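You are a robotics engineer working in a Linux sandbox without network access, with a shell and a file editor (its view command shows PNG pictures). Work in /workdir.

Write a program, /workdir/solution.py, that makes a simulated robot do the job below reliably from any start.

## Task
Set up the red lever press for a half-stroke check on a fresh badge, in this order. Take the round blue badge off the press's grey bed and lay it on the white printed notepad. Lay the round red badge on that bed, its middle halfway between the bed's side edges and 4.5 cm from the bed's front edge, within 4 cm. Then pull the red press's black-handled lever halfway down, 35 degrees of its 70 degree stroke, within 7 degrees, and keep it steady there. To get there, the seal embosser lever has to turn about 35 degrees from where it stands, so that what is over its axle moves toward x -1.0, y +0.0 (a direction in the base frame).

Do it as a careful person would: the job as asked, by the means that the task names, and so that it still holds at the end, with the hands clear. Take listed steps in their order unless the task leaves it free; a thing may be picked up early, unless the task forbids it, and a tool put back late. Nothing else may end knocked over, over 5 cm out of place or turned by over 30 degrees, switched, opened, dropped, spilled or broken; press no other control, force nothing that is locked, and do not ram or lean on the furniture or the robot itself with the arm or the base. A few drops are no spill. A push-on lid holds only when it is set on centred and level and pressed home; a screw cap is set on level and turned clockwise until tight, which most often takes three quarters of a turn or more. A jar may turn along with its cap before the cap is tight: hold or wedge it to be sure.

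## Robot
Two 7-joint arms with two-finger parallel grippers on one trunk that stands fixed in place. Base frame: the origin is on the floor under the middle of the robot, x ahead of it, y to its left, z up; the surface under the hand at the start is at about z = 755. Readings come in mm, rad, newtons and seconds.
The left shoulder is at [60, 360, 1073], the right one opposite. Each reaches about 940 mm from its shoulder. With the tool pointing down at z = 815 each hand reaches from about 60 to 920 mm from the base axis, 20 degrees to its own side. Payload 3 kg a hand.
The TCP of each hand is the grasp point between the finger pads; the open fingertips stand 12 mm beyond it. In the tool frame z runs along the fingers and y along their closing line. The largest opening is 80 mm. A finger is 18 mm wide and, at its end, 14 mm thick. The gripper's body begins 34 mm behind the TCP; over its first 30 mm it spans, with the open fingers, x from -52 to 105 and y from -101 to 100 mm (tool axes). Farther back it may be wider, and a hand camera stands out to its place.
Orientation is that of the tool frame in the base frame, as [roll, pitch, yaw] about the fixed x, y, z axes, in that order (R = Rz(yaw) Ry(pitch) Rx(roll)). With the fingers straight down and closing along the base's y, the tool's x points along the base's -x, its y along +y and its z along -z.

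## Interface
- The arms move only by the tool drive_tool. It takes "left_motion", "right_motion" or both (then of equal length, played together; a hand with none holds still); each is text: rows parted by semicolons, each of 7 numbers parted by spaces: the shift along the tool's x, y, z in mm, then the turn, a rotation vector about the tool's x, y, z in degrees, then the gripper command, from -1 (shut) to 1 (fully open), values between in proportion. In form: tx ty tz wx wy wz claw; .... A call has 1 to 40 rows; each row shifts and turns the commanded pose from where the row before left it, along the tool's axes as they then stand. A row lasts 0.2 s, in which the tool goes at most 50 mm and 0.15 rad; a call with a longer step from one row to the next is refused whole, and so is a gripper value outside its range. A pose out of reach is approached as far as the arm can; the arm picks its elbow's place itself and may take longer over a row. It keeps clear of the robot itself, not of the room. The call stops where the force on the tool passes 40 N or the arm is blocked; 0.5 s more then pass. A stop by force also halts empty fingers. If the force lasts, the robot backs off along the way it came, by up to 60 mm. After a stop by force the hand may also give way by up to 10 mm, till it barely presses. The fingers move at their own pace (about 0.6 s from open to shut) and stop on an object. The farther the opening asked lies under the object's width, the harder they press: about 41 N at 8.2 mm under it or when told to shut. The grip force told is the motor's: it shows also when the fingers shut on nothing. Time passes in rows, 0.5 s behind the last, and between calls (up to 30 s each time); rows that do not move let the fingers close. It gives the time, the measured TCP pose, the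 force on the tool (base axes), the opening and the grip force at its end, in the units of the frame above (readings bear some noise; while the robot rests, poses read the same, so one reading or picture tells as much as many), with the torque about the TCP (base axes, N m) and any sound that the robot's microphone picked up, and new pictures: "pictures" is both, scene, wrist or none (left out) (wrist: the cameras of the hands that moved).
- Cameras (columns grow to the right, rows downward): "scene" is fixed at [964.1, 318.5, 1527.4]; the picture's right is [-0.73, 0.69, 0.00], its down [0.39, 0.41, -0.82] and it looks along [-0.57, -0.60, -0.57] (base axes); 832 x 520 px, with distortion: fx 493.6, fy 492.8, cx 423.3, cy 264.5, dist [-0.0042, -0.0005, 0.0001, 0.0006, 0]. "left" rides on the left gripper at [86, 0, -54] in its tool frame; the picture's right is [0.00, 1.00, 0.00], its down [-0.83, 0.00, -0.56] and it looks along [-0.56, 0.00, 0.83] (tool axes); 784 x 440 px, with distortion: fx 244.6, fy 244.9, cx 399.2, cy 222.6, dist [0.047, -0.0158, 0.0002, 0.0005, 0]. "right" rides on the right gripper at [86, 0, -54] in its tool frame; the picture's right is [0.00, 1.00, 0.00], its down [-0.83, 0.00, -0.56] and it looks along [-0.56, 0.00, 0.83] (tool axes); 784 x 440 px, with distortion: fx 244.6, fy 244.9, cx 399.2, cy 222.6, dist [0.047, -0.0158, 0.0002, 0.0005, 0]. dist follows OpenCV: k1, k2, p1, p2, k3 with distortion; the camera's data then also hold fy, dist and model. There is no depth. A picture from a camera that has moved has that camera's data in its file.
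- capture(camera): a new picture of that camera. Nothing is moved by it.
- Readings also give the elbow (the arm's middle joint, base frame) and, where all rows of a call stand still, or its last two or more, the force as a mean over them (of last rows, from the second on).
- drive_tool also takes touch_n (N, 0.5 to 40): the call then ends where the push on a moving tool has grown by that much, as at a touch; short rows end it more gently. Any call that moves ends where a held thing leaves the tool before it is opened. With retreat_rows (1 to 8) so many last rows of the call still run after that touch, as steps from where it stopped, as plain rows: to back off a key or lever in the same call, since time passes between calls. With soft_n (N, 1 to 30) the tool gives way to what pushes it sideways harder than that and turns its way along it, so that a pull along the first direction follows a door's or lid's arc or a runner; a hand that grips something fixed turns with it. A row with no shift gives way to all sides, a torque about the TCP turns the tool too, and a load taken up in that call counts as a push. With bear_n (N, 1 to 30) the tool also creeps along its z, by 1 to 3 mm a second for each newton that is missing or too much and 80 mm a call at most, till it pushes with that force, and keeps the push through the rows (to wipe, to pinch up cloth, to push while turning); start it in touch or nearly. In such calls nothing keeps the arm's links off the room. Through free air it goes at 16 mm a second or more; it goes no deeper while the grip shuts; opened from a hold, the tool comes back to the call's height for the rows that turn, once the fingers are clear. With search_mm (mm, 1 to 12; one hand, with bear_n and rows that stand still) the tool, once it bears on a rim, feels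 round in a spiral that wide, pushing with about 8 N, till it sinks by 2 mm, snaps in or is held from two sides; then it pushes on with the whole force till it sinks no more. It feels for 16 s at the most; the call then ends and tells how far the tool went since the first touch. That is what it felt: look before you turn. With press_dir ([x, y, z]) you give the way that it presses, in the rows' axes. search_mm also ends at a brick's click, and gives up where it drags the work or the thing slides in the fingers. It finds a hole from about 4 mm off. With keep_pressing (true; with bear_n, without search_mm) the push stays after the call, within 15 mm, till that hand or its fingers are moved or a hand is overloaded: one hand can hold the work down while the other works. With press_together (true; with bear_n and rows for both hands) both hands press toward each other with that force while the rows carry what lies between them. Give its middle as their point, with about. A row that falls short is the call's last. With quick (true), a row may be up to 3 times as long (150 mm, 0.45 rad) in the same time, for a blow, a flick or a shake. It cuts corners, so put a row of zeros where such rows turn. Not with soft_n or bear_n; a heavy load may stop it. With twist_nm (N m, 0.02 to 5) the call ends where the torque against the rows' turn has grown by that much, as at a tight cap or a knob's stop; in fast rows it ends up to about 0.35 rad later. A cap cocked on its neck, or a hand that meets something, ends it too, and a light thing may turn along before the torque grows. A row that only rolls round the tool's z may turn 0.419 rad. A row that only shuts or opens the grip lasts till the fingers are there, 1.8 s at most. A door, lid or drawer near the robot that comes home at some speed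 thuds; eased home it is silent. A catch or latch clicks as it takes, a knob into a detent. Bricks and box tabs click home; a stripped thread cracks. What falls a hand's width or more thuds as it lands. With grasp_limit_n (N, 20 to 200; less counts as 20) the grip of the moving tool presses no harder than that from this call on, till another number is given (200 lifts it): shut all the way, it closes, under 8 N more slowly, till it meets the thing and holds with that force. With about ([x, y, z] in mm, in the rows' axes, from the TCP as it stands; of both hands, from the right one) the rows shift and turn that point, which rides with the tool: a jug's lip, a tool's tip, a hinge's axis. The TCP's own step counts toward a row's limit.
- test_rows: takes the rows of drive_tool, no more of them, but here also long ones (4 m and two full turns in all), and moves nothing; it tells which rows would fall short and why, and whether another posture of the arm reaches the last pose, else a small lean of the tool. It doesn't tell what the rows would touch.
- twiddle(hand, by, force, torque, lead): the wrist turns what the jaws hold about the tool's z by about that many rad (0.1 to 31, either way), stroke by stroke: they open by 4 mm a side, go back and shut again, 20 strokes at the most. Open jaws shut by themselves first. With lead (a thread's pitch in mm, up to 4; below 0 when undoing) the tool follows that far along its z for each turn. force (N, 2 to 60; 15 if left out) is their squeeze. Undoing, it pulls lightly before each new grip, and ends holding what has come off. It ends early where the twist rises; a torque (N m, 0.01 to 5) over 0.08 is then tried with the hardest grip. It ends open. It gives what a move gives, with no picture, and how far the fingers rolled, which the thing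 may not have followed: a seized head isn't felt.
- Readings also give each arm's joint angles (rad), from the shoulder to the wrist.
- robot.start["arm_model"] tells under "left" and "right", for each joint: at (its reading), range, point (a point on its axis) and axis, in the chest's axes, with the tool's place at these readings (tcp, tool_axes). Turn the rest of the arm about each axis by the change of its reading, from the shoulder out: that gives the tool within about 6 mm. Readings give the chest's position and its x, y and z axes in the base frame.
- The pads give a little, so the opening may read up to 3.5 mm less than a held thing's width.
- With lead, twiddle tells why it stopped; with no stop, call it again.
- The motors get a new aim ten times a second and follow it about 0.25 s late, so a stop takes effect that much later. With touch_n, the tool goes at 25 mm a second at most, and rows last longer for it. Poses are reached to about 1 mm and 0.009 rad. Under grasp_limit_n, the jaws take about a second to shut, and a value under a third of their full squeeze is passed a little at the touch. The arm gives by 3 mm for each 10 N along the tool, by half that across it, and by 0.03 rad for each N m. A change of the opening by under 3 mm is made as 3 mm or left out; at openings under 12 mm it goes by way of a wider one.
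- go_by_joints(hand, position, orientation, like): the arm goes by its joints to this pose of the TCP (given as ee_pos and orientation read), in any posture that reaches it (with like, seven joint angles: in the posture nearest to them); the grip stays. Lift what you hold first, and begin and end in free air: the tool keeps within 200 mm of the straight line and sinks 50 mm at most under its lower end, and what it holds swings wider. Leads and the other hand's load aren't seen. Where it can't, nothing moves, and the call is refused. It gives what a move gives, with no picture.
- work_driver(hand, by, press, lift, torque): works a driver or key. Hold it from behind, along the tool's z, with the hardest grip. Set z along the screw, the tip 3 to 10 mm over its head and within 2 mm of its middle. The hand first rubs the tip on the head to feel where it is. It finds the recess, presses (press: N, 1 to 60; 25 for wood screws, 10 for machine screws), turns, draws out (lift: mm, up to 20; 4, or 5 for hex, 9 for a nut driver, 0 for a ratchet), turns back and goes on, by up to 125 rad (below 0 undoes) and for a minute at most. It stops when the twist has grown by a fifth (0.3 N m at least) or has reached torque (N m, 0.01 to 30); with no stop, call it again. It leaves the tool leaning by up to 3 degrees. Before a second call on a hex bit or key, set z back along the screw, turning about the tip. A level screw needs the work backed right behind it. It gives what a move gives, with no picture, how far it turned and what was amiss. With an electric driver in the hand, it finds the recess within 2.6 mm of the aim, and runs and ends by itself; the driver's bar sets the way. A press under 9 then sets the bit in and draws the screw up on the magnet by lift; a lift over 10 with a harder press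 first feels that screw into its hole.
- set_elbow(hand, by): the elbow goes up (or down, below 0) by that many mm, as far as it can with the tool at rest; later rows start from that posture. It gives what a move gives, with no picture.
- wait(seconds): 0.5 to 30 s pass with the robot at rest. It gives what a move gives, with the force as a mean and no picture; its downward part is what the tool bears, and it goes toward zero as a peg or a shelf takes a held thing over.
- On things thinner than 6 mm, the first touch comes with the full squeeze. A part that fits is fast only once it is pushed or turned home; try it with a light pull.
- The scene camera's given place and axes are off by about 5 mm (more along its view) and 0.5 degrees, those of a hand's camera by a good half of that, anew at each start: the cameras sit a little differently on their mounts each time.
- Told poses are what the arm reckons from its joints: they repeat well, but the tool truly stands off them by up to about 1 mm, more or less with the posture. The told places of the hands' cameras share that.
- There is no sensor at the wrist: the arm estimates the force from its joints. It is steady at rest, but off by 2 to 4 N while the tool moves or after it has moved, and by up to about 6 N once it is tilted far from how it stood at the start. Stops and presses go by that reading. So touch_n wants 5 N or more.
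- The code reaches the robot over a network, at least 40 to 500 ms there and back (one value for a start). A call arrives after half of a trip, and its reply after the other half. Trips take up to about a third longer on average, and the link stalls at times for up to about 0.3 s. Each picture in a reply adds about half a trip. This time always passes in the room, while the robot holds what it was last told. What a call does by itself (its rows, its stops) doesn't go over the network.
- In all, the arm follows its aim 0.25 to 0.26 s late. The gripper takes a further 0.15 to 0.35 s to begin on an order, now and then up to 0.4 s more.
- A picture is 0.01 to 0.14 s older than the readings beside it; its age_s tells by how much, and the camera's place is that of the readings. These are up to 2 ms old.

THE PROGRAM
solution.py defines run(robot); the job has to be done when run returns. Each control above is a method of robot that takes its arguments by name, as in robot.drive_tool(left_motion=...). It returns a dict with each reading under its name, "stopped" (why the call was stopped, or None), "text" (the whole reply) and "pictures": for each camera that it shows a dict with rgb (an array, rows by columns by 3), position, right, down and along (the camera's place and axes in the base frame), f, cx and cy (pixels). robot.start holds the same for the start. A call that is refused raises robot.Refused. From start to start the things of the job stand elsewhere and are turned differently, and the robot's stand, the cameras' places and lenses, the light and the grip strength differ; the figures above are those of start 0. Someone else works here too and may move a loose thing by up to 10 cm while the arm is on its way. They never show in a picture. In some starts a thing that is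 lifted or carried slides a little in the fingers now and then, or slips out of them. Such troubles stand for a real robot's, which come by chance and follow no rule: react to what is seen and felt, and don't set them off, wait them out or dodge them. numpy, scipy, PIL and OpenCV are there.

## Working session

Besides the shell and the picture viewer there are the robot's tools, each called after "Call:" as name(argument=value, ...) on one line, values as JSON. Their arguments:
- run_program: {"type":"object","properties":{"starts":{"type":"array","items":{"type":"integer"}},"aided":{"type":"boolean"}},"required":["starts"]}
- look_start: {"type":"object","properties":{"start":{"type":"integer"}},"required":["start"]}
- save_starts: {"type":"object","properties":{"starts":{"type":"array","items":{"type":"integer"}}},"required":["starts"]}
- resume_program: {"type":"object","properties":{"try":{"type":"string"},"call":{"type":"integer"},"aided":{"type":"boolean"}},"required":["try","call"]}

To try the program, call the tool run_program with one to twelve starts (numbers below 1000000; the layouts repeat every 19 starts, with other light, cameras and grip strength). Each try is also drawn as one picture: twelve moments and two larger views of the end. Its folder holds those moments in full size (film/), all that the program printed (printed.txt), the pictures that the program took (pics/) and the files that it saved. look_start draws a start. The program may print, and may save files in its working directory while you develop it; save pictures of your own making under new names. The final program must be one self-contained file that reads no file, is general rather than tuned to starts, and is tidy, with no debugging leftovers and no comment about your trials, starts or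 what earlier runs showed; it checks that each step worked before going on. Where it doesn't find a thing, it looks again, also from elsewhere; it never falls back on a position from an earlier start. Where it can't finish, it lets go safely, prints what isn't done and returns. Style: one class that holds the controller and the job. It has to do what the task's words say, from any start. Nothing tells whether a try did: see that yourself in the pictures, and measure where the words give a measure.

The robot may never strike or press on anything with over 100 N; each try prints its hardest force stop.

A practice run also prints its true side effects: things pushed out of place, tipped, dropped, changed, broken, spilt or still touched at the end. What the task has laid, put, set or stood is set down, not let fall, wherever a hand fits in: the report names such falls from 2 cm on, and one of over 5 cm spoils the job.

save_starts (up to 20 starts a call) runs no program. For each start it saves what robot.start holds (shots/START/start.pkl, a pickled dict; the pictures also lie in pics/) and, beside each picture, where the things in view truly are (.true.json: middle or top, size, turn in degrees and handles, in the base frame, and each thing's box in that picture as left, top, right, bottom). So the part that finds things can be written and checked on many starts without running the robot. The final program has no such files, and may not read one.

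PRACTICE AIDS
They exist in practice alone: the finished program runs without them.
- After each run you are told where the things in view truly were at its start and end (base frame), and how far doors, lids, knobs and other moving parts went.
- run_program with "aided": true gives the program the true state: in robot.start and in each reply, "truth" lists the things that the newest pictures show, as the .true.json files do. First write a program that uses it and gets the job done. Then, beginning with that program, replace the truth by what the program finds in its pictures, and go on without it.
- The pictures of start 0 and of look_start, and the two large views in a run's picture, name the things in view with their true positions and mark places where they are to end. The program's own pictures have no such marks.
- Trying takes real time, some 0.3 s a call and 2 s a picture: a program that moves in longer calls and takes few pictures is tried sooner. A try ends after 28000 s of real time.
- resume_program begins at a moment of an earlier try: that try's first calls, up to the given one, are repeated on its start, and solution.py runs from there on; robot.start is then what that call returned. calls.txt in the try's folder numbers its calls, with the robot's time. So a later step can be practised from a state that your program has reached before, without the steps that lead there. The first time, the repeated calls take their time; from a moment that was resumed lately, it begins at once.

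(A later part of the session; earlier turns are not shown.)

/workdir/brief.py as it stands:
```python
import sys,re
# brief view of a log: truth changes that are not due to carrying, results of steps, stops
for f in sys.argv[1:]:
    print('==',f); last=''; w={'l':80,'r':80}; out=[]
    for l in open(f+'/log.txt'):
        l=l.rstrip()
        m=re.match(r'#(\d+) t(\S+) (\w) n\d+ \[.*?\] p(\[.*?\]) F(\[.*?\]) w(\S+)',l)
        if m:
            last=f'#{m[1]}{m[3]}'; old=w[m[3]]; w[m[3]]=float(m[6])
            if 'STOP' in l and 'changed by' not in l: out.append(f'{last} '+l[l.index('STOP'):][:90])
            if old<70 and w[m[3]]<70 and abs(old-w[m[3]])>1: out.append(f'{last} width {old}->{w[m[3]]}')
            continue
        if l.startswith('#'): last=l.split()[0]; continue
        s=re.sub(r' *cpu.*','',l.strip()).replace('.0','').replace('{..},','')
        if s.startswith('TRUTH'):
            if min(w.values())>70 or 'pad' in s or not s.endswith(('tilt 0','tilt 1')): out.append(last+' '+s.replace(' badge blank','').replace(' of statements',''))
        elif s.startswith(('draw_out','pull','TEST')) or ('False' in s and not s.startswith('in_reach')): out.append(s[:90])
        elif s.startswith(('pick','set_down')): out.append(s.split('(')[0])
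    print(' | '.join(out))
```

Call:
run_program(starts=[132373,238280,668270,675415,550453,59912,325096,68521,142090,713706])

```text
start 132373: the program ran to its end; ended at 176 s after 87 calls; force stops 0; side effects: none; picture: runs/050_start132373/film.png
truly, at the start (base frame, mm): blue badge blank middle [546.0, -200.0, 799.0], turned -90.0 degrees; pad of statements middle [529.0, -525.0, 758.0], turned -99.0 degrees; red badge blank middle [573.0, 0.0, 759.0], turned -116.0 degrees; seal embosser bed top [591.0, -200.0, 795.0], turned -90.0 degrees; seal embosser lever middle [650.0, -254.0, 1010.0], turned to 0.0 degrees (shut 0.0, open 70.0)
truly, at the end (base frame, mm): blue badge blank middle [530.0, -524.0, 765.0], turned -165.0 degrees; pad of statements middle [529.0, -525.0, 758.0], turned -99.0 degrees; red badge blank middle [551.0, -199.0, 799.0], turned -116.0 degrees; seal embosser bed top [591.0, -200.0, 795.0], turned -90.0 degrees; seal embosser lever middle [578.0, -254.0, 987.0], turned to 34.9 degrees (shut 0.0, open 70.0); badge press lever middle [770.0, -404.0, 1013.0], turned to 0.0 degrees (shut 0.0, open 70.0)
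truly, parts that move: seal embosser lever turns from 0 (shut) to 70 (open) degrees: 0 at the start, 0 to 34.9 on the way, 34.9 at the end; badge press lever turns from 0 (shut) to 70 (open) degrees: 0 at the start, 0 to 0 on the way, 0 at the end; seal embosser ram slides from -1 (shut) to 31 (open) mm: -1 at the start, -1 to 14 on the way, 14 at the end; badge press ram slides from -1 (shut) to 31 (open) mm: -1 at the start, -1 to -1 on the way, -1 at the end; cream cabinet top drawer key turns from 0 (shut) to 90 (open) degrees: -0 at the start, -0 to -0 on the way, -0 at the end; cream cabinet top drawer slides from 0 (shut) to 285 (open) mm: 0 at the start, 0 to 0 on the way, 0 at the end
Done: blue badge on the notepad, red badge on the bed, lever at half stroke.

start 238280: the program ran to its end; ended at 158 s after 96 calls; force stops 0; side effects: none; picture: runs/050_start238280/film.png
truly, at the start (base frame, mm): blue badge blank middle [546.0, -200.0, 799.0], turned -90.0 degrees; pad of statements middle [449.0, -428.0, 758.0], turned 117.0 degrees; red badge blank middle [393.0, 44.0, 759.0], turned -126.0 degrees; seal embosser bed top [591.0, -200.0, 795.0], turned -90.0 degrees; seal embosser lever middle [650.0, -254.0, 1010.0], turned to 0.0 degrees (shut 0.0, open 70.0)
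truly, at the end (base frame, mm): blue badge blank middle [447.0, -431.0, 765.0], turned -90.0 degrees; pad of statements middle [449.0, -428.0, 758.0], turned 117.0 degrees; red badge blank middle [549.0, -201.0, 799.0], turned -126.0 degrees; seal embosser bed top [591.0, -200.0, 795.0], turned -90.0 degrees; seal embosser lever middle [578.0, -254.0, 987.0], turned to 34.8 degrees (shut 0.0, open 70.0); badge press lever middle [770.0, -404.0, 1013.0], turned to 0.0 degrees (shut 0.0, open 70.0)
truly, parts that move: seal embosser lever turns from 0 (shut) to 70 (open) degrees: 0 at the start, 0 to 34.8 on the way, 34.8 at the end; badge press lever turns from 0 (shut) to 70 (open) degrees: 0 at the start, 0 to 0 on the way, 0 at the end; seal embosser ram slides from -1 (shut) to 31 (open) mm: -1 at the start, -1 to 13.9 on the way, 13.9 at the end; badge press ram slides from -1 (shut) to 31 (open) mm: -1 at the start, -1 to -1 on the way, -1 at the end; cream cabinet top drawer key turns from 0 (shut) to 90 (open) degrees: -0 at the start, -0 to -0 on the way, -0 at the end; cream cabinet top drawer slides from 0 (shut) to 285 (open) mm: 0 at the start, 0 to 0 on the way, 0 at the end; cream cabinet middle drawer slides from 0 (shut) to 285 (open) mm: 0 at the start, 0 to 0 on the way, 0 at the end
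Done: blue badge on the notepad, red badge on the bed, lever at half stroke.

start 668270: the program ran to its end; ended at 181 s after 89 calls; force stops 0; side effects: none; picture: runs/050_start668270/film.png
truly, at the start (base frame, mm): blue badge blank middle [496.0, -150.0, 799.0], turned -90.0 degrees; pad of statements middle [462.0, -422.0, 758.0], turned -28.0 degrees; red badge blank middle [389.0, 187.0, 759.0], turned -90.0 degrees; seal embosser bed top [541.0, -150.0, 795.0], turned -90.0 degrees; seal embosser lever middle [600.0, -204.0, 1010.0], turned to 0.0 degrees (shut 0.0, open 70.0); badge press lever middle [720.0, -354.0, 1013.0], turned to 0.0 degrees (shut 0.0, open 70.0)
truly, at the end (base frame, mm): blue badge blank middle [460.0, -422.0, 765.0], turned -95.0 degrees; pad of statements middle [462.0, -422.0, 758.0], turned -28.0 degrees; red badge blank middle [499.0, -150.0, 799.0], turned -121.0 degrees; seal embosser bed top [541.0, -150.0, 795.0], turned -90.0 degrees; seal embosser lever middle [528.0, -204.0, 987.0], turned to 35.1 degrees (shut 0.0, open 70.0); badge press lever middle [720.0, -354.0, 1013.0], turned to 0.0 degrees (shut 0.0, open 70.0)
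truly, parts that move: seal embosser lever turns from 0 (shut) to 70 (open) degrees: 0 at the start, 0 to 35.1 on the way, 35.1 at the end; badge press lever turns from 0 (shut) to 70 (open) degrees: 0 at the start, 0 to 0 on the way, 0 at the end; seal embosser ram slides from -1 (shut) to 31 (open) mm: -1 at the start, -1 to 14.1 on the way, 14.1 at the end; badge press ram slides from -1 (shut) to 31 (open) mm: -1 at the start, -1 to -1 on the way, -1 at the end; cream cabinet top drawer key turns from 0 (shut) to 90 (open) degrees: -0 at the start, -0 to -0 on the way, -0 at the end; cream cabinet top drawer slides from 0 (shut) to 285 (open) mm: 0 at the start, 0 to 0 on the way, 0 at the end; cream cabinet middle drawer slides from 0 (shut) to 285 (open) mm: 0 at the start, 0 to 0 on the way, 0 at the end
Done: blue badge on the notepad, red badge on the bed, lever at half stroke.

start 675415: the program ran to its end; ended at 166 s after 89 calls; force stops 0; side effects: none; picture: runs/050_start675415/film.png
truly, at the start (base frame, mm): blue badge blank middle [496.0, -150.0, 799.0], turned -90.0 degrees; pad of statements middle [441.0, -440.0, 758.0], turned -30.0 degrees; red badge blank middle [364.0, 213.0, 759.0], turned 153.0 degrees; seal embosser bed top [541.0, -150.0, 795.0], turned -90.0 degrees; seal embosser lever middle [600.0, -204.0, 1010.0], turned to 0.0 degrees (shut 0.0, open 70.0); badge press lever middle [720.0, -354.0, 1013.0], turned to 0.0 degrees (shut 0.0, open 70.0)
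truly, at the end (base frame, mm): blue badge blank middle [442.0, -442.0, 765.0], turned -150.0 degrees; pad of statements middle [441.0, -440.0, 758.0], turned -30.0 degrees; red badge blank middle [499.0, -151.0, 799.0], turned -102.0 degrees; seal embosser bed top [541.0, -150.0, 795.0], turned -90.0 degrees; seal embosser lever middle [528.0, -204.0, 987.0], turned to 35.0 degrees (shut 0.0, open 70.0); badge press lever middle [720.0, -354.0, 1013.0], turned to 0.0 degrees (shut 0.0, open 70.0)
truly, parts that move: seal embosser lever turns from 0 (shut) to 70 (open) degrees: 0 at the start, 0 to 35 on the way, 35 at the end; badge press lever turns from 0 (shut) to 70 (open) degrees: 0 at the start, 0 to 0 on the way, 0 at the end; seal embosser ram slides from -1 (shut) to 31 (open) mm: -1 at the start, -1 to 14 on the way, 14 at the end; badge press ram slides from -1 (shut) to 31 (open) mm: -1 at the start, -1 to -1 on the way, -1 at the end; cream cabinet top drawer key turns from 0 (shut) to 90 (open) degrees: -0 at the start, -0 to -0 on the way, -0 at the end; cream cabinet top drawer slides from 0 (shut) to 285 (open) mm: 0 at the start, 0 to 0 on the way, 0 at the end
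Done: blue badge on the notepad, red badge on the bed, lever at half stroke.

start 550453: the program ran to its end; ended at 186 s after 105 calls; force stops 0; side effects: none; picture: runs/050_start550453/film.png
truly, at the start (base frame, mm): blue badge blank middle [596.0, -150.0, 799.0], turned -90.0 degrees; pad of statements middle [604.0, -465.0, 758.0], turned 5.0 degrees; red badge blank middle [531.0, 89.0, 759.0], turned -146.0 degrees; seal embosser bed top [641.0, -150.0, 795.0], turned -90.0 degrees; seal embosser lever middle [700.0, -204.0, 1010.0], turned to 0.0 degrees (shut 0.0, open 70.0); badge press lever middle [820.0, -354.0, 1013.0], turned to 0.0 degrees (shut 0.0, open 70.0)
truly, at the end (base frame, mm): blue badge blank middle [597.0, -467.0, 765.0], turned -150.0 degrees; pad of statements middle [604.0, -465.0, 758.0], turned 5.0 degrees; red badge blank middle [598.0, -150.0, 799.0], turned -147.0 degrees; seal embosser bed top [641.0, -150.0, 795.0], turned -90.0 degrees; seal embosser lever middle [626.0, -204.0, 986.0], turned to 36.2 degrees (shut 0.0, open 70.0); badge press lever middle [820.0, -354.0, 1013.0], turned to 0.0 degrees (shut 0.0, open 70.0)
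truly, parts that move: seal embosser lever turns from 0 (shut) to 70 (open) degrees: 0 at the start, 0 to 36.2 on the way, 36.2 at the end; badge press lever turns from 0 (shut) to 70 (open) degrees: 0 at the start, 0 to 0 on the way, 0 at the end; seal embosser ram slides from -1 (shut) to 31 (open) mm: -1 at the start, -1 to 14.5 on the way, 14.5 at the end; badge press ram slides from -1 (shut) to 31 (open) mm: -1 at the start, -1 to -1 on the way, -1 at the end; cream cabinet top drawer key turns from 0 (shut) to 90 (open) degrees: -0 at the start, -0 to -0 on the way, -0 at the end; cream cabinet top drawer slides from 0 (shut) to 285 (open) mm: 0 at the start, 0 to 0 on the way, 0 at the end
Done: blue badge on the notepad, red badge on the bed, lever at half stroke.

start 59912: the program ran to its end; ended at 164 s after 87 calls; force stops 0; side effects: none; picture: runs/050_start59912/film.png
truly, at the start (base frame, mm): blue badge blank middle [496.0, -200.0, 799.0], turned -90.0 degrees; pad of statements middle [479.0, -462.0, 758.0], turned 176.0 degrees; red badge blank middle [481.0, -48.0, 759.0], turned -150.0 degrees; seal embosser bed top [541.0, -200.0, 795.0], turned -90.0 degrees; seal embosser lever middle [600.0, -254.0, 1010.0], turned to 0.0 degrees (shut 0.0, open 70.0)
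truly, at the end (base frame, mm): blue badge blank middle [476.0, -458.0, 765.0], turned -90.0 degrees; pad of statements middle [479.0, -462.0, 758.0], turned 176.0 degrees; red badge blank middle [500.0, -198.0, 799.0], turned -120.0 degrees; seal embosser bed top [541.0, -200.0, 795.0], turned -90.0 degrees; seal embosser lever middle [528.0, -254.0, 987.0], turned to 34.9 degrees (shut 0.0, open 70.0); badge press lever middle [720.0, -404.0, 1013.0], turned to 0.0 degrees (shut 0.0, open 70.0)
truly, parts that move: seal embosser lever turns from 0 (shut) to 70 (open) degrees: 0 at the start, 0 to 34.9 on the way, 34.9 at the end; badge press lever turns from 0 (shut) to 70 (open) degrees: 0 at the start, 0 to 0 on the way, 0 at the end; seal embosser ram slides from -1 (shut) to 31 (open) mm: -1 at the start, -1 to 14 on the way, 14 at the end; badge press ram slides from -1 (shut) to 31 (open) mm: -1 at the start, -1 to -1 on the way, -1 at the end; cream cabinet top drawer key turns from 0 (shut) to 90 (open) degrees: -0 at the start, -0 to -0 on the way, -0 at the end; cream cabinet top drawer slides from 0 (shut) to 285 (open) mm: 0 at the start, 0 to 0 on the way, 0 at the end
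Done: blue badge on the notepad, red badge on the bed, lever at half stroke.

start 325096: the program ran to its end; ended at 159 s after 87 calls; force stops 0; side effects: none; picture: runs/050_start325096/film.png
truly, at the start (base frame, mm): blue badge blank middle [546.0, -150.0, 799.0], turned -90.0 degrees; pad of statements middle [440.0, -344.0, 758.0], turned 68.0 degrees; red badge blank middle [408.0, -107.0, 759.0], turned -93.0 degrees; seal embosser bed top [591.0, -150.0, 795.0], turned -90.0 degrees; seal embosser lever middle [650.0, -204.0, 1010.0], turned to 0.0 degrees (shut 0.0, open 70.0)
truly, at the end (base frame, mm): blue badge blank middle [440.0, -345.0, 765.0], turned 45.0 degrees; pad of statements middle [440.0, -344.0, 758.0], turned 68.0 degrees; red badge blank middle [550.0, -150.0, 799.0], turned -93.0 degrees; seal embosser bed top [591.0, -150.0, 795.0], turned -90.0 degrees; seal embosser lever middle [578.0, -204.0, 987.0], turned to 35.0 degrees (shut 0.0, open 70.0); badge press lever middle [770.0, -354.0, 1013.0], turned to 0.0 degrees (shut 0.0, open 70.0)
truly, parts that move: seal embosser lever turns from 0 (shut) to 70 (open) degrees: 0 at the start, 0 to 35 on the way, 35 at the end; badge press lever turns from 0 (shut) to 70 (open) degrees: 0 at the start, 0 to 0 on the way, 0 at the end; seal embosser ram slides from -1 (shut) to 31 (open) mm: -1 at the start, -1 to 14 on the way, 14 at the end; badge press ram slides from -1 (shut) to 31 (open) mm: -1 at the start, -1 to -1 on the way, -1 at the end; cream cabinet top drawer key turns from 0 (shut) to 90 (open) degrees: -0 at the start, -0 to -0 on the way, -0 at the end; cream cabinet top drawer slides from 0 (shut) to 285 (open) mm: 0 at the start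, 0 to 0 on the way, 0 at the end; cream cabinet middle drawer slides from 0 (shut) to 285 (open) mm: 0 at the start, 0 to 0 on the way, 0 at the end
Done: blue badge on the notepad, red badge on the bed, lever at half stroke.

start 68521: the program ran to its end; ended at 167 s after 89 calls; force stops 0; side effects: none; picture: runs/050_start68521/film.png
truly, at the start (base frame, mm): blue badge blank middle [496.0, -150.0, 799.0], turned -90.0 degrees; pad of statements middle [402.0, -362.0, 758.0], turned -64.0 degrees; red badge blank middle [387.0, 150.0, 759.0], turned 106.0 degrees; seal embosser bed top [541.0, -150.0, 795.0], turned -90.0 degrees; seal embosser lever middle [600.0, -204.0, 1010.0], turned to 0.0 degrees (shut 0.0, open 70.0); badge press lever middle [720.0, -354.0, 1013.0], turned to 0.0 degrees (shut 0.0, open 70.0)
truly, at the end (base frame, mm): blue badge blank middle [402.0, -361.0, 765.0], turned -165.0 degrees; pad of statements middle [402.0, -362.0, 758.0], turned -64.0 degrees; red badge blank middle [500.0, -149.0, 799.0], turned 106.0 degrees; seal embosser bed top [541.0, -150.0, 795.0], turned -90.0 degrees; seal embosser lever middle [528.0, -204.0, 987.0], turned to 35.3 degrees (shut 0.0, open 70.0); badge press lever middle [720.0, -354.0, 1013.0], turned to 0.0 degrees (shut 0.0, open 70.0)
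truly, parts that move: seal embosser lever turns from 0 (shut) to 70 (open) degrees: 0 at the start, 0 to 35.3 on the way, 35.3 at the end; badge press lever turns from 0 (shut) to 70 (open) degrees: 0 at the start, 0 to 0 on the way, 0 at the end; seal embosser ram slides from -1 (shut) to 31 (open) mm: -1 at the start, -1 to 14.1 on the way, 14.1 at the end; badge press ram slides from -1 (shut) to 31 (open) mm: -1 at the start, -1 to -1 on the way, -1 at the end; cream cabinet top drawer key turns from 0 (shut) to 90 (open) degrees: -0 at the start, -0 to -0 on the way, -0 at the end; cream cabinet top drawer slides from 0 (shut) to 285 (open) mm: 0 at the start, 0 to 0 on the way, 0 at the end; cream cabinet middle drawer slides from 0 (shut) to 285 (open) mm: 0 at the start, 0 to 0 on the way, 0 at the end
Done: blue badge on the notepad, red badge on the bed, lever at half stroke.

start 142090: the program ran to its end; ended at 172 s after 96 calls; force stops 0; side effects: none; picture: runs/050_start142090/film.png
truly, at the start (base frame, mm): blue badge blank middle [546.0, -150.0, 799.0], turned -90.0 degrees; pad of statements middle [451.0, -320.0, 758.0], turned 127.0 degrees; red badge blank middle [466.0, 28.0, 759.0], turned 114.0 degrees; seal embosser bed top [591.0, -150.0, 795.0], turned -90.0 degrees; seal embosser lever middle [650.0, -204.0, 1010.0], turned to 0.0 degrees (shut 0.0, open 70.0); badge press lever middle [770.0, -354.0, 1013.0], turned to 0.0 degrees (shut 0.0, open 70.0)
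truly, at the end (base frame, mm): blue badge blank middle [449.0, -322.0, 765.0], turned -90.0 degrees; pad of statements middle [451.0, -320.0, 758.0], turned 127.0 degrees; red badge blank middle [547.0, -151.0, 799.0], turned 112.0 degrees; seal embosser bed top [591.0, -150.0, 795.0], turned -90.0 degrees; seal embosser lever middle [576.0, -204.0, 986.0], turned to 36.2 degrees (shut 0.0, open 70.0); badge press lever middle [770.0, -354.0, 1013.0], turned to 0.0 degrees (shut 0.0, open 70.0)
truly, parts that move: seal embosser lever turns from 0 (shut) to 70 (open) degrees: 0 at the start, 0 to 36.2 on the way, 36.2 at the end; badge press lever turns from 0 (shut) to 70 (open) degrees: 0 at the start, 0 to 0 on the way, 0 at the end; seal embosser ram slides from -1 (shut) to 31 (open) mm: -1 at the start, -1 to 14.5 on the way, 14.5 at the end; badge press ram slides from -1 (shut) to 31 (open) mm: -1 at the start, -1 to -1 on the way, -1 at the end; cream cabinet top drawer key turns from 0 (shut) to 90 (open) degrees: -0 at the start, -0 to -0 on the way, -0 at the end; cream cabinet top drawer slides from 0 (shut) to 285 (open) mm: 0 at the start, 0 to 0 on the way, 0 at the end; cream cabinet middle drawer slides from 0 (shut) to 285 (open) mm: 0 at the start, 0 to 0 on the way, 0 at the end
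Done: blue badge on the notepad, red badge on the bed, lever at half stroke.

start 713706: the program ran to its end; ended at 166 s after 89 calls; force stops 0; side effects: none; picture: runs/050_start713706/film.png
truly, at the start (base frame, mm): blue badge blank middle [496.0, -200.0, 799.0], turned -90.0 degrees; pad of statements middle [398.0, -431.0, 758.0], turned -68.0 degrees; red badge blank middle [364.0, 155.0, 759.0], turned -116.0 degrees; seal embosser bed top [541.0, -200.0, 795.0], turned -90.0 degrees; seal embosser lever middle [600.0, -254.0, 1010.0], turned to 0.0 degrees (shut 0.0, open 70.0); badge press lever middle [720.0, -404.0, 1013.0], turned to 0.0 degrees (shut 0.0, open 70.0)
truly, at the end (base frame, mm): blue badge blank middle [396.0, -432.0, 765.0], turned 164.0 degrees; pad of statements middle [398.0, -431.0, 758.0], turned -68.0 degrees; red badge blank middle [497.0, -200.0, 799.0], turned -131.0 degrees; seal embosser bed top [541.0, -200.0, 795.0], turned -90.0 degrees; seal embosser lever middle [527.0, -254.0, 987.0], turned to 35.3 degrees (shut 0.0, open 70.0); badge press lever middle [720.0, -404.0, 1013.0], turned to 0.0 degrees (shut 0.0, open 70.0)
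truly, parts that move: seal embosser lever turns from 0 (shut) to 70 (open) degrees: 0 at the start, 0 to 35.3 on the way, 35.3 at the end; badge press lever turns from 0 (shut) to 70 (open) degrees: 0 at the start, 0 to 0 on the way, 0 at the end; seal embosser ram slides from -1 (shut) to 31 (open) mm: -1 at the start, -1 to 14.1 on the way, 14.1 at the end; badge press ram slides from -1 (shut) to 31 (open) mm: -1 at the start, -1 to -1 on the way, -1 at the end; cream cabinet top drawer key turns from 0 (shut) to 90 (open) degrees: -0 at the start, -0 to -0 on the way, -0 at the end; cream cabinet top drawer slides from 0 (shut) to 285 (open) mm: 0 at the start, 0 to 0 on the way, 0 at the end
Done: blue badge on the notepad, red badge on the bed, lever at half stroke.
```

Call:
run_program(starts=[431310,345393,614985,410280,741527,379502,318665,322276,115842])

```text
start 431310: the program ran to its end; ended at 166 s after 87 calls; force stops 0; side effects: none; picture: runs/051_start431310/film.png
truly, at the start (base frame, mm): blue badge blank middle [546.0, -150.0, 799.0], turned -90.0 degrees; pad of statements middle [523.0, -437.0, 758.0], turned -51.0 degrees; red badge blank middle [517.0, -6.0, 759.0], turned 125.0 degrees; seal embosser bed top [591.0, -150.0, 795.0], turned -90.0 degrees; seal embosser lever middle [650.0, -204.0, 1010.0], turned to 0.0 degrees (shut 0.0, open 70.0)
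truly, at the end (base frame, mm): blue badge blank middle [521.0, -437.0, 765.0], turned -135.0 degrees; pad of statements middle [523.0, -437.0, 758.0], turned -51.0 degrees; red badge blank middle [551.0, -151.0, 799.0], turned 155.0 degrees; seal embosser bed top [591.0, -150.0, 795.0], turned -90.0 degrees; seal embosser lever middle [578.0, -204.0, 987.0], turned to 35.3 degrees (shut 0.0, open 70.0); badge press lever middle [770.0, -354.0, 1013.0], turned to 0.0 degrees (shut 0.0, open 70.0)
truly, parts that move: seal embosser lever turns from 0 (shut) to 70 (open) degrees: 0 at the start, 0 to 35.3 on the way, 35.3 at the end; badge press lever turns from 0 (shut) to 70 (open) degrees: 0 at the start, 0 to 0 on the way, 0 at the end; seal embosser ram slides from -1 (shut) to 31 (open) mm: -1 at the start, -1 to 14.1 on the way, 14.1 at the end; badge press ram slides from -1 (shut) to 31 (open) mm: -1 at the start, -1 to -1 on the way, -1 at the end; cream cabinet top drawer key turns from 0 (shut) to 90 (open) degrees: -0 at the start, -0 to -0 on the way, -0 at the end; cream cabinet top drawer slides from 0 (shut) to 285 (open) mm: 0 at the start, 0 to 0 on the way, 0 at the end
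Done: blue badge on the notepad, red badge on the bed, lever at half stroke.

start 345393: the program ran to its end; ended at 165 s after 89 calls; force stops 0; side effects: none; picture: runs/051_start345393/film.png
truly, at the start (base frame, mm): blue badge blank middle [446.0, -150.0, 799.0], turned -90.0 degrees; pad of statements middle [392.0, -444.0, 758.0], turned -40.0 degrees; red badge blank middle [328.0, -95.0, 759.0], turned 29.0 degrees; seal embosser bed top [491.0, -150.0, 795.0], turned -90.0 degrees; seal embosser lever middle [550.0, -204.0, 1010.0], turned to 0.0 degrees (shut 0.0, open 70.0); badge press lever middle [670.0, -354.0, 1013.0], turned to 0.0 degrees (shut 0.0, open 70.0)
truly, at the end (base frame, mm): blue badge blank middle [392.0, -445.0, 765.0], turned -180.0 degrees; pad of statements middle [392.0, -444.0, 758.0], turned -40.0 degrees; red badge blank middle [449.0, -149.0, 799.0], turned 29.0 degrees; seal embosser bed top [491.0, -150.0, 795.0], turned -90.0 degrees; seal embosser lever middle [478.0, -204.0, 987.0], turned to 35.0 degrees (shut 0.0, open 70.0); badge press lever middle [670.0, -354.0, 1013.0], turned to 0.0 degrees (shut 0.0, open 70.0)
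truly, parts that move: seal embosser lever turns from 0 (shut) to 70 (open) degrees: 0 at the start, 0 to 35 on the way, 35 at the end; badge press lever turns from 0 (shut) to 70 (open) degrees: 0 at the start, 0 to 0 on the way, 0 at the end; seal embosser ram slides from -1 (shut) to 31 (open) mm: -1 at the start, -1 to 14 on the way, 14 at the end; badge press ram slides from -1 (shut) to 31 (open) mm: -1 at the start, -1 to -1 on the way, -1 at the end; cream cabinet top drawer key turns from 0 (shut) to 90 (open) degrees: -0 at the start, -0 to -0 on the way, -0 at the end; cream cabinet top drawer slides from 0 (shut) to 285 (open) mm: 0 at the start, 0 to 0 on the way, 0 at the end; cream cabinet middle drawer slides from 0 (shut) to 285 (open) mm: 0 at the start, 0 to 0 on the way, 0 at the end
Done: blue badge on the notepad, red badge on the bed, lever at half stroke.

start 614985: the program ran to its end; ended at 343 s after 180 calls; force stops 0; side effects: none; picture: runs/051_start614985/film.png
truly, at the start (base frame, mm): blue badge blank middle [496.0, -150.0, 799.0], turned -90.0 degrees; pad of statements middle [412.0, -335.0, 758.0], turned 32.0 degrees; red badge blank middle [534.0, 233.0, 759.0], turned -44.0 degrees; seal embosser bed top [541.0, -150.0, 795.0], turned -90.0 degrees; seal embosser lever middle [600.0, -204.0, 1010.0], turned to 0.0 degrees (shut 0.0, open 70.0); badge press lever middle [720.0, -354.0, 1013.0], turned to 0.0 degrees (shut 0.0, open 70.0)
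truly, at the end (base frame, mm): blue badge blank middle [410.0, -338.0, 765.0], turned -66.0 degrees; pad of statements middle [412.0, -335.0, 758.0], turned 32.0 degrees; red badge blank middle [498.0, -150.0, 799.0], turned 33.0 degrees; seal embosser bed top [541.0, -150.0, 795.0], turned -90.0 degrees; seal embosser lever middle [527.0, -204.0, 986.0], turned to 35.8 degrees (shut 0.0, open 70.0); badge press lever middle [720.0, -354.0, 1013.0], turned to 0.0 degrees (shut 0.0, open 70.0)
truly, parts that move: seal embosser lever turns from 0 (shut) to 70 (open) degrees: 0 at the start, 0 to 35.8 on the way, 35.8 at the end; badge press lever turns from 0 (shut) to 70 (open) degrees: 0 at the start, 0 to 0 on the way, 0 at the end; seal embosser ram slides from -1 (shut) to 31 (open) mm: -1 at the start, -1 to 14.3 on the way, 14.3 at the end; badge press ram slides from -1 (shut) to 31 (open) mm: -1 at the start, -1 to -1 on the way, -1 at the end; cream cabinet top drawer key turns from 0 (shut) to 90 (open) degrees: -0 at the start, -0 to -0 on the way, -0 at the end; cream cabinet top drawer slides from 0 (shut) to 285 (open) mm: 0 at the start, 0 to 0 on the way, 0 at the end
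Done: blue badge on the notepad, red badge on the bed, lever at half stroke.

start 410280: the program ran to its end; ended at 205 s after 104 calls; force stops 0; side effects: none; picture: runs/051_start410280/film.png
truly, at the start (base frame, mm): blue badge blank middle [546.0, -150.0, 799.0], turned -90.0 degrees; pad of statements middle [463.0, -371.0, 758.0], turned 35.0 degrees; red badge blank middle [658.0, -24.0, 759.0], turned 112.0 degrees; seal embosser bed top [591.0, -150.0, 795.0], turned -90.0 degrees; seal embosser lever middle [650.0, -204.0, 1010.0], turned to 0.0 degrees (shut 0.0, open 70.0); badge press lever middle [770.0, -354.0, 1013.0], turned to 0.0 degrees (shut 0.0, open 70.0)
truly, at the end (base frame, mm): blue badge blank middle [460.0, -372.0, 765.0], turned -90.0 degrees; pad of statements middle [463.0, -371.0, 758.0], turned 35.0 degrees; red badge blank middle [549.0, -150.0, 799.0], turned -82.0 degrees; seal embosser bed top [591.0, -150.0, 795.0], turned -90.0 degrees; seal embosser lever middle [576.0, -204.0, 986.0], turned to 35.9 degrees (shut 0.0, open 70.0); badge press lever middle [770.0, -354.0, 1013.0], turned to 0.0 degrees (shut 0.0, open 70.0)
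truly, parts that move: seal embosser lever turns from 0 (shut) to 70 (open) degrees: 0 at the start, 0 to 36 on the way, 35.9 at the end; badge press lever turns from 0 (shut) to 70 (open) degrees: 0 at the start, 0 to 0 on the way, 0 at the end; seal embosser ram slides from -1 (shut) to 31 (open) mm: -1 at the start, -1 to 14.5 on the way, 14.4 at the end; badge press ram slides from -1 (shut) to 31 (open) mm: -1 at the start, -1 to -1 on the way, -1 at the end; cream cabinet top drawer key turns from 0 (shut) to 90 (open) degrees: -0 at the start, -0 to -0 on the way, -0 at the end; cream cabinet top drawer slides from 0 (shut) to 285 (open) mm: 0 at the start, 0 to 0 on the way, 0 at the end
Done: blue badge on the notepad, red badge on the bed, lever at half stroke.

start 741527: the program ran to its end; ended at 157 s after 89 calls; force stops 0; side effects: none; picture: runs/051_start741527/film.png
truly, at the start (base frame, mm): blue badge blank middle [546.0, -150.0, 799.0], turned -90.0 degrees; pad of statements middle [433.0, -397.0, 758.0], turned -131.0 degrees; red badge blank middle [511.0, 226.0, 759.0], turned 122.0 degrees; seal embosser bed top [591.0, -150.0, 795.0], turned -90.0 degrees; seal embosser lever middle [650.0, -204.0, 1010.0], turned to 0.0 degrees (shut 0.0, open 70.0)
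truly, at the end (base frame, mm): blue badge blank middle [431.0, -396.0, 765.0], turned -45.0 degrees; pad of statements middle [433.0, -397.0, 758.0], turned -131.0 degrees; red badge blank middle [546.0, -151.0, 799.0], turned 122.0 degrees; seal embosser bed top [591.0, -150.0, 795.0], turned -90.0 degrees; seal embosser lever middle [576.0, -204.0, 986.0], turned to 36.3 degrees (shut 0.0, open 70.0); badge press lever middle [770.0, -354.0, 1013.0], turned to 0.0 degrees (shut 0.0, open 70.0)
truly, parts that move: seal embosser lever turns from 0 (shut) to 70 (open) degrees: 0 at the start, 0 to 36.3 on the way, 36.3 at the end; badge press lever turns from 0 (shut) to 70 (open) degrees: 0 at the start, 0 to 0 on the way, 0 at the end; seal embosser ram slides from -1 (shut) to 31 (open) mm: -1 at the start, -1 to 14.5 on the way, 14.5 at the end; badge press ram slides from -1 (shut) to 31 (open) mm: -1 at the start, -1 to -1 on the way, -1 at the end; cream cabinet top drawer key turns from 0 (shut) to 90 (open) degrees: -0 at the start, -0 to -0 on the way, -0 at the end; cream cabinet top drawer slides from 0 (shut) to 285 (open) mm: 0 at the start, 0 to 0 on the way, 0 at the end
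Done: blue badge on the notepad, red badge on the bed, lever at half stroke.

start 379502: the program ran to its end; ended at 160 s after 87 calls; force stops 0; side effects: none; picture: runs/051_start379502/film.png
truly, at the start (base frame, mm): blue badge blank middle [446.0, -150.0, 799.0], turned -90.0 degrees; pad of statements middle [462.0, -417.0, 758.0], turned 168.0 degrees; red badge blank middle [645.0, -11.0, 759.0], turned -11.0 degrees; seal embosser bed top [491.0, -150.0, 795.0], turned -90.0 degrees; seal embosser lever middle [550.0, -204.0, 1010.0], turned to 0.0 degrees (shut 0.0, open 70.0); badge press lever middle [670.0, -354.0, 1013.0], turned to 0.0 degrees (shut 0.0, open 70.0)
truly, at the end (base frame, mm): blue badge blank middle [461.0, -418.0, 765.0], turned -105.0 degrees; pad of statements middle [462.0, -417.0, 758.0], turned 168.0 degrees; red badge blank middle [449.0, -151.0, 799.0], turned 79.0 degrees; seal embosser bed top [491.0, -150.0, 795.0], turned -90.0 degrees; seal embosser lever middle [478.0, -204.0, 987.0], turned to 35.0 degrees (shut 0.0, open 70.0); badge press lever middle [670.0, -354.0, 1013.0], turned to 0.0 degrees (shut 0.0, open 70.0)
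truly, parts that move: seal embosser lever turns from 0 (shut) to 70 (open) degrees: 0 at the start, 0 to 35 on the way, 35 at the end; badge press lever turns from 0 (shut) to 70 (open) degrees: 0 at the start, 0 to 0 on the way, 0 at the end; seal embosser ram slides from -1 (shut) to 31 (open) mm: -1 at the start, -1 to 14 on the way, 14 at the end; badge press ram slides from -1 (shut) to 31 (open) mm: -1 at the start, -1 to -1 on the way, -1 at the end; cream cabinet top drawer key turns from 0 (shut) to 90 (open) degrees: -0 at the start, -0 to -0 on the way, -0 at the end; cream cabinet top drawer slides from 0 (shut) to 285 (open) mm: 0 at the start, 0 to 0 on the way, 0 at the end
Done: blue badge on the notepad, red badge on the bed, lever at half stroke.

start 318665: the program ran to its end; ended at 176 s after 89 calls; force stops 0; side effects: none; picture: runs/051_start318665/film.png
truly, at the start (base frame, mm): blue badge blank middle [496.0, -150.0, 799.0], turned -90.0 degrees; pad of statements middle [396.0, -425.0, 758.0], turned -29.0 degrees; red badge blank middle [337.0, -2.0, 759.0], turned 25.0 degrees; seal embosser bed top [541.0, -150.0, 795.0], turned -90.0 degrees; seal embosser lever middle [600.0, -204.0, 1010.0], turned to 0.0 degrees (shut 0.0, open 70.0)
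truly, at the end (base frame, mm): blue badge blank middle [394.0, -425.0, 765.0], turned 135.0 degrees; pad of statements middle [396.0, -425.0, 758.0], turned -29.0 degrees; red badge blank middle [496.0, -150.0, 799.0], turned 159.0 degrees; seal embosser bed top [541.0, -150.0, 795.0], turned -90.0 degrees; seal embosser lever middle [526.0, -204.0, 986.0], turned to 36.2 degrees (shut 0.0, open 70.0); badge press lever middle [720.0, -354.0, 1013.0], turned to 0.0 degrees (shut 0.0, open 70.0)
truly, parts that move: seal embosser lever turns from 0 (shut) to 70 (open) degrees: 0 at the start, 0 to 36.2 on the way, 36.2 at the end; badge press lever turns from 0 (shut) to 70 (open) degrees: 0 at the start, 0 to 0 on the way, 0 at the end; seal embosser ram slides from -1 (shut) to 31 (open) mm: -1 at the start, -1 to 14.5 on the way, 14.5 at the end; badge press ram slides from -1 (shut) to 31 (open) mm: -1 at the start, -1 to -1 on the way, -1 at the end; cream cabinet top drawer key turns from 0 (shut) to 90 (open) degrees: -0 at the start, -0 to -0 on the way, -0 at the end; cream cabinet top drawer slides from 0 (shut) to 285 (open) mm: 0 at the start, 0 to 0 on the way, 0 at the end; cream cabinet middle drawer slides from 0 (shut) to 285 (open) mm: 0 at the start, 0 to 0 on the way, 0 at the end
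Done: blue badge on the notepad, red badge on the bed, lever at half stroke.

start 322276: the program ran to its end; ended at 168 s after 96 calls; force stops 0; side effects: none; picture: runs/051_start322276/film.png
truly, at the start (base frame, mm): blue badge blank middle [496.0, -150.0, 799.0], turned -90.0 degrees; pad of statements middle [492.0, -404.0, 758.0], turned -39.0 degrees; red badge blank middle [393.0, 82.0, 759.0], turned -9.0 degrees; seal embosser bed top [541.0, -150.0, 795.0], turned -90.0 degrees; seal embosser lever middle [600.0, -204.0, 1010.0], turned to 0.0 degrees (shut 0.0, open 70.0); badge press lever middle [720.0, -354.0, 1013.0], turned to 0.0 degrees (shut 0.0, open 70.0)
truly, at the end (base frame, mm): blue badge blank middle [489.0, -404.0, 765.0], turned -90.0 degrees; pad of statements middle [492.0, -404.0, 758.0], turned -39.0 degrees; red badge blank middle [496.0, -150.0, 799.0], turned -9.0 degrees; seal embosser bed top [541.0, -150.0, 795.0], turned -90.0 degrees; seal embosser lever middle [525.0, -204.0, 985.0], turned to 36.9 degrees (shut 0.0, open 70.0); badge press lever middle [720.0, -354.0, 1013.0], turned to 0.0 degrees (shut 0.0, open 70.0)
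truly, parts that move: seal embosser lever turns from 0 (shut) to 70 (open) degrees: 0 at the start, 0 to 36.9 on the way, 36.9 at the end; badge press lever turns from 0 (shut) to 70 (open) degrees: 0 at the start, 0 to 0 on the way, 0 at the end; seal embosser ram slides from -1 (shut) to 31 (open) mm: -1 at the start, -1 to 14.8 on the way, 14.8 at the end; badge press ram slides from -1 (shut) to 31 (open) mm: -1 at the start, -1 to -1 on the way, -1 at the end; cream cabinet top drawer key turns from 0 (shut) to 90 (open) degrees: -0 at the start, -0 to -0 on the way, -0 at the end; cream cabinet top drawer slides from 0 (shut) to 285 (open) mm: 0 at the start, 0 to 0 on the way, 0 at the end; cream cabinet middle drawer slides from 0 (shut) to 285 (open) mm: 0 at the start, 0 to 0 on the way, 0 at the end
Done: blue badge on the notepad, red badge on the bed, lever at half stroke.

start 115842: the program ran to its end; ended at 215 s after 117 calls; force stops 0; side effects: none; picture: runs/051_start115842/film.png
truly, at the start (base frame, mm): blue badge blank middle [546.0, -150.0, 799.0], turned -90.0 degrees; pad of statements middle [485.0, -451.0, 758.0], turned 8.0 degrees; red badge blank middle [629.0, -14.0, 759.0], turned -86.0 degrees; seal embosser bed top [591.0, -150.0, 795.0], turned -90.0 degrees; seal embosser lever middle [650.0, -204.0, 1010.0], turned to 0.0 degrees (shut 0.0, open 70.0); badge press lever middle [770.0, -354.0, 1013.0], turned to 0.0 degrees (shut 0.0, open 70.0)
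truly, at the end (base frame, mm): blue badge blank middle [486.0, -453.0, 765.0], turned -135.0 degrees; pad of statements middle [485.0, -451.0, 758.0], turned 8.0 degrees; red badge blank middle [549.0, -150.0, 799.0], turned -26.0 degrees; seal embosser bed top [591.0, -150.0, 795.0], turned -90.0 degrees; seal embosser lever middle [577.0, -204.0, 987.0], turned to 35.4 degrees (shut 0.0, open 70.0); badge press lever middle [770.0, -354.0, 1013.0], turned to 0.0 degrees (shut 0.0, open 70.0)
truly, parts that move: seal embosser lever turns from 0 (shut) to 70 (open) degrees: 0 at the start, 0 to 35.4 on the way, 35.4 at the end; badge press lever turns from 0 (shut) to 70 (open) degrees: 0 at the start, 0 to 0 on the way, 0 at the end; seal embosser ram slides from -1 (shut) to 31 (open) mm: -1 at the start, -1 to 14.2 on the way, 14.2 at the end; badge press ram slides from -1 (shut) to 31 (open) mm: -1 at the start, -1 to -1 on the way, -1 at the end; cream cabinet top drawer key turns from 0 (shut) to 90 (open) degrees: -0 at the start, -0 to -0 on the way, -0 at the end; cream cabinet top drawer slides from 0 (shut) to 285 (open) mm: 0 at the start, 0 to 0 on the way, 0 at the end
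Done: blue badge on the notepad, red badge on the bed, lever at half stroke.
```

```bash
cd /workdir && python3 brief.py runs/05[01]_* | cut -c1-330; grep -H "'joints'" runs/05[01]_*/log.txt | sed 's/runs\///; s/\/log.txt//' | cut -c1-175
```

```text
== runs/050_start132373
pick | set_down | pick | set_down | pull(right,00) -> True
== runs/050_start142090
pick | set_down | pick | set_down | pull(right,-10) -> True
== runs/050_start238280
pick | set_down | pick | set_down | pull(right,00) -> True
== runs/050_start325096
pick | set_down | pick | set_down | pull(right,-0.25) -> True
== runs/050_start550453
draw_out(right,[647.4, -168, 795]) -> None | pick | set_down | pick | set_down | pull(right,-0.50) -> True
== runs/050_start59912
pick | set_down | pick | set_down | pull(right,-0.25) -> True
== runs/050_start668270
pick | set_down | pick | set_down | pull(right,0.25) -> True
== runs/050_start675415
pick | set_down | pick | set_down | pull(right,00) -> True
== runs/050_start68521
pick | set_down | pick | set_down | pull(right,00) -> True
== runs/050_start713706
pick | set_down | pick | set_down | pull(right,-0.25) -> True
== runs/051_start115842
draw_out(right,[609.5, -151, 795]) -> None | draw_out(right,[563.3, -152.7, 795]) -> None | pick | set_down | pick | set_down | pull(right,-0.25) -> True
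== runs/051_start318665
pick | set_down | pick | set_down | pull(right,-1.25) -> True
== runs/051_start322276
pick | set_down | pick | set_down | pull(right,-1.50) -> True
== runs/051_start345393
pick | set_down | pick | set_down | pull(right,00) -> True
== runs/051_start379502
pick | set_down | pick | set_down | pull(right,00) -> True
== runs/051_start410280
pick | set_down | pick | #65l STOP stopped in row 24 (left hand): the held thing left the tool; the commanded pose is no | #65l width 56.0->0.0 | pick | set_down | pull(right,-0.50) -> True
== runs/051_start431310
pick | set_down | pick | set_down | pull(right,-0.25) -> True
== runs/051_start614985
pick | #33r STOP stopped in row 12 (right hand): the held thing left the tool; the commanded pose is n | #33r width 56.3->0.0 | pick | #56r STOP stopped in row 11 (right hand): the held thing left the tool; the commanded pose is n | #56r width 56.5->0.0 | pick | set_down | pick | #112l STOP stopped in row 26 (left hand): the hel
== runs/051_start741527
pick | set_down | pick | set_down | pull(right,-10) -> True
050_start132373:#22 t37.6 r n0 ['joints'] p[531.7, -198.6, 1306.3] F[1.6, 2.6, 0.3] w80.0 q[-1.02, 0.54, 1.8, 1.4, -0.4, 1.99, 0.71] 
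050_start142090:#22 t34.3 r n0 ['joints'] p[527.2, -154.0, 1305.1] F[-0.5, 0.5, -0.7] w79.9 q[-0.88, 0.5, 1.72, 1.36, -0.37, 1.97, 0.76] 
050_start142090:#55 t84.8 l n0 ['joints'] p[451.4, 27.0, 1304.6] F[0.6, -0.2, -1.0] w79.9 q[-0.69, 0.34, 1.63, 1.4, -0.17, 1.88, 0.92] 
050_start238280:#22 t32.1 r n0 ['joints'] p[528.9, -205.8, 1305.3] F[1.0, 0.4, 0.7] w80.0 q[-1.05, 0.56, 1.84, 1.42, -0.41, 1.99, 0.72] 
050_start238280:#55 t78.3 l n0 ['joints'] p[373.1, 43.4, 1304.7] F[0.8, -0.1, -0.2] w80.0 q[-1.11, 0.48, 2.17, 1.67, -0.2, 1.84, 1.09] 
050_start325096:#22 t30.9 r n0 ['joints'] p[531.9, -149.5, 1305.4] F[-0.4, -1.2, -1.0] w80.0 q[-0.83, 0.5, 1.67, 1.33, -0.37, 1.98, 0.76] 
050_start550453:#71 t107.8 l n0 ['joints'] p[514.6, 90.1, 1305.0] F[1.4, 0.2, -1.3] w80.0 q[-0.66, 0.45, 1.56, 1.3, -0.31, 1.95, 0.83] 
050_start59912:#22 t33.4 r n0 ['joints'] p[480.8, -195.6, 1305.4] F[0.6, -1.2, -1.0] w80.2 q[-1.22, 0.6, 2.05, 1.58, -0.39, 1.97, 0.81] 
050_start668270:#22 t38.3 r n0 ['joints'] p[478.8, -150.2, 1304.1] F[0.8, -0.8, -1.1] w80.2 q[-1.04, 0.61, 1.98, 1.53, -0.4, 1.97, 0.9] 
050_start668270:#55 t95.8 l n0 ['joints'] p[371.1, 187.8, 1305.3] F[0.1, 0.2, -0.9] w80.2 q[-1.47, 0.76, 2.41, 1.88, -0.32, 1.95, 1.0] 
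050_start675415:#22 t32.9 r n0 ['joints'] p[483.2, -152.4, 1305.5] F[1.4, 1.1, 0.7] w80.0 q[-1.09, 0.53, 1.96, 1.52, -0.35, 1.95, 0.84] 
050_start675415:#55 t85.5 l n0 ['joints'] p[350.2, 211.4, 1304.9] F[0.2, -0.2, -1.4] w80.0 q[-1.58, 0.8, 2.48, 1.94, -0.28, 1.97, 0.99] 
050_start68521:#22 t33.6 r n0 ['joints'] p[482.1, -148.6, 1305.5] F[-0.2, -0.5, -1.1] w80.0 q[-1.08, 0.52, 1.95, 1.52, -0.34, 1.95, 0.84] 
050_start68521:#55 t87.3 l n0 ['joints'] p[371.8, 147.6, 1306.1] F[-0.3, -0.1, 0.0] w80.0 q[-1.4, 0.68, 2.38, 1.83, -0.28, 1.92, 1.04] 
050_start713706:#22 t31.7 r n0 ['joints'] p[477.4, -203.6, 1305.3] F[0.7, 0.9, 1.5] w80.1 q[-1.25, 0.61, 2.08, 1.6, -0.39, 1.98, 0.81] 
050_start713706:#55 t86.6 l n0 ['joints'] p[344.3, 153.3, 1305.7] F[0.9, 1.7, -0.5] w80.1 q[-1.47, 0.72, 2.46, 1.9, -0.26, 1.91, 1.07] 
051_start115842:#22 t34.8 r n0 ['joints'] p[532.1, -149.5, 1305.1] F[-1.7, 0.9, -0.6] w80.0 q[-0.81, 0.5, 1.66, 1.32, -0.37, 1.99, 0.76] 
051_start318665:#22 t33.2 r n0 ['joints'] p[480.9, -154.0, 1305.7] F[0.5, 0.0, 0.9] w80.0 q[-1.01, 0.66, 2.0, 1.52, -0.45, 1.99, 0.94] 
051_start318665:#55 t91.4 l n0 ['joints'] p[325.5, -2.1, 1304.7] F[0.6, -1.3, -1.2] w80.0 q[-1.09, 0.42, 2.23, 1.68, -0.13, 1.8, 1.16] 
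051_start322276:#22 t32.9 r n0 ['joints'] p[479.4, -151.1, 1304.7] F[1.4, -0.1, -0.7] w80.0 q[-1.01, 0.64, 1.99, 1.52, -0.43, 1.99, 0.93] 
051_start322276:#55 t84.3 l n0 ['joints'] p[377.6, 78.7, 1304.7] F[0.0, 0.9, 0.6] w80.0 q[-1.22, 0.54, 2.24, 1.72, -0.24, 1.87, 1.07] 
051_start345393:#22 t33.6 r n0 ['joints'] p[430.4, -152.1, 1305.0] F[0.2, -0.2, 0.3] w80.2 q[-1.22, 0.65, 2.18, 1.69, -0.36, 1.94, 0.98] 
051_start345393:#55 t88.6 l n0 ['joints'] p[313.1, -96.3, 1305.7] F[-2.5, -0.4, -0.5] w80.2 q[-0.78, -0.03, 1.74, 1.44, 0.2, 1.8, 1.0] 
051_start379502:#22 t31.6 r n0 ['joints'] p[430.1, -152.4, 1305.3] F[0.5, 0.5, -0.1] w80.0 q[-1.23, 0.65, 2.18, 1.69, -0.36, 1.94, 0.97] 
051_start410280:#22 t35.1 r n0 ['joints'] p[531.0, -151.8, 1305.3] F[0.1, 1.3, -1.7] w80.1 q[-0.84, 0.5, 1.68, 1.34, -0.37, 1.98, 0.76] 
051_start614985:#22 t35.2 r n0 ['joints'] p[478.5, -151.2, 1304.9] F[-1.8, -4.1, -1.4] w80.0 q[-1.04, 0.62, 1.99, 1.53, -0.41, 1.97, 0.91] 
051_start614985:#44 t70.5 r n0 ['joints'] p[490.2, -277.5, 1304.9] F[-1.5, -3.8, 0.6] w80.0 q[-1.38, 0.67, 2.1, 1.61, -0.46, 2.02, 0.7] 
051_start614985:#66 t112.2 r n0 ['joints'] p[401.2, -333.8, 1305.1] F[-0.1, -2.8, -0.3] w80.0 q[-1.72, 0.86, 2.4, 1.87, -0.43, 2.08, 0.73] 
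051_start614985:#100 t166.0 l n0 ['joints'] p[518.0, 230.2, 1306.2] F[0.2, 1.1, -2.0] w80.0 q[-1.16, 0.59, 1.93, 1.48, -0.43, 2.01, 0.71] 
051_start741527:#22 t31.2 r n0 ['joints'] p[530.2, -151.5, 1305.4] F[0.8, 0.3, -2.4] w80.0 q[-0.85, 0.5, 1.69, 1.34, -0.37, 1.98, 0.76] 
051_start741527:#55 t79.2 l n0 ['joints'] p[498.9, 224.2, 1304.9] F[2.0, 0.1, -2.1] w80.0 q[-1.22, 0.6, 2.0, 1.54, -0.41, 2.0, 0.75] 
```

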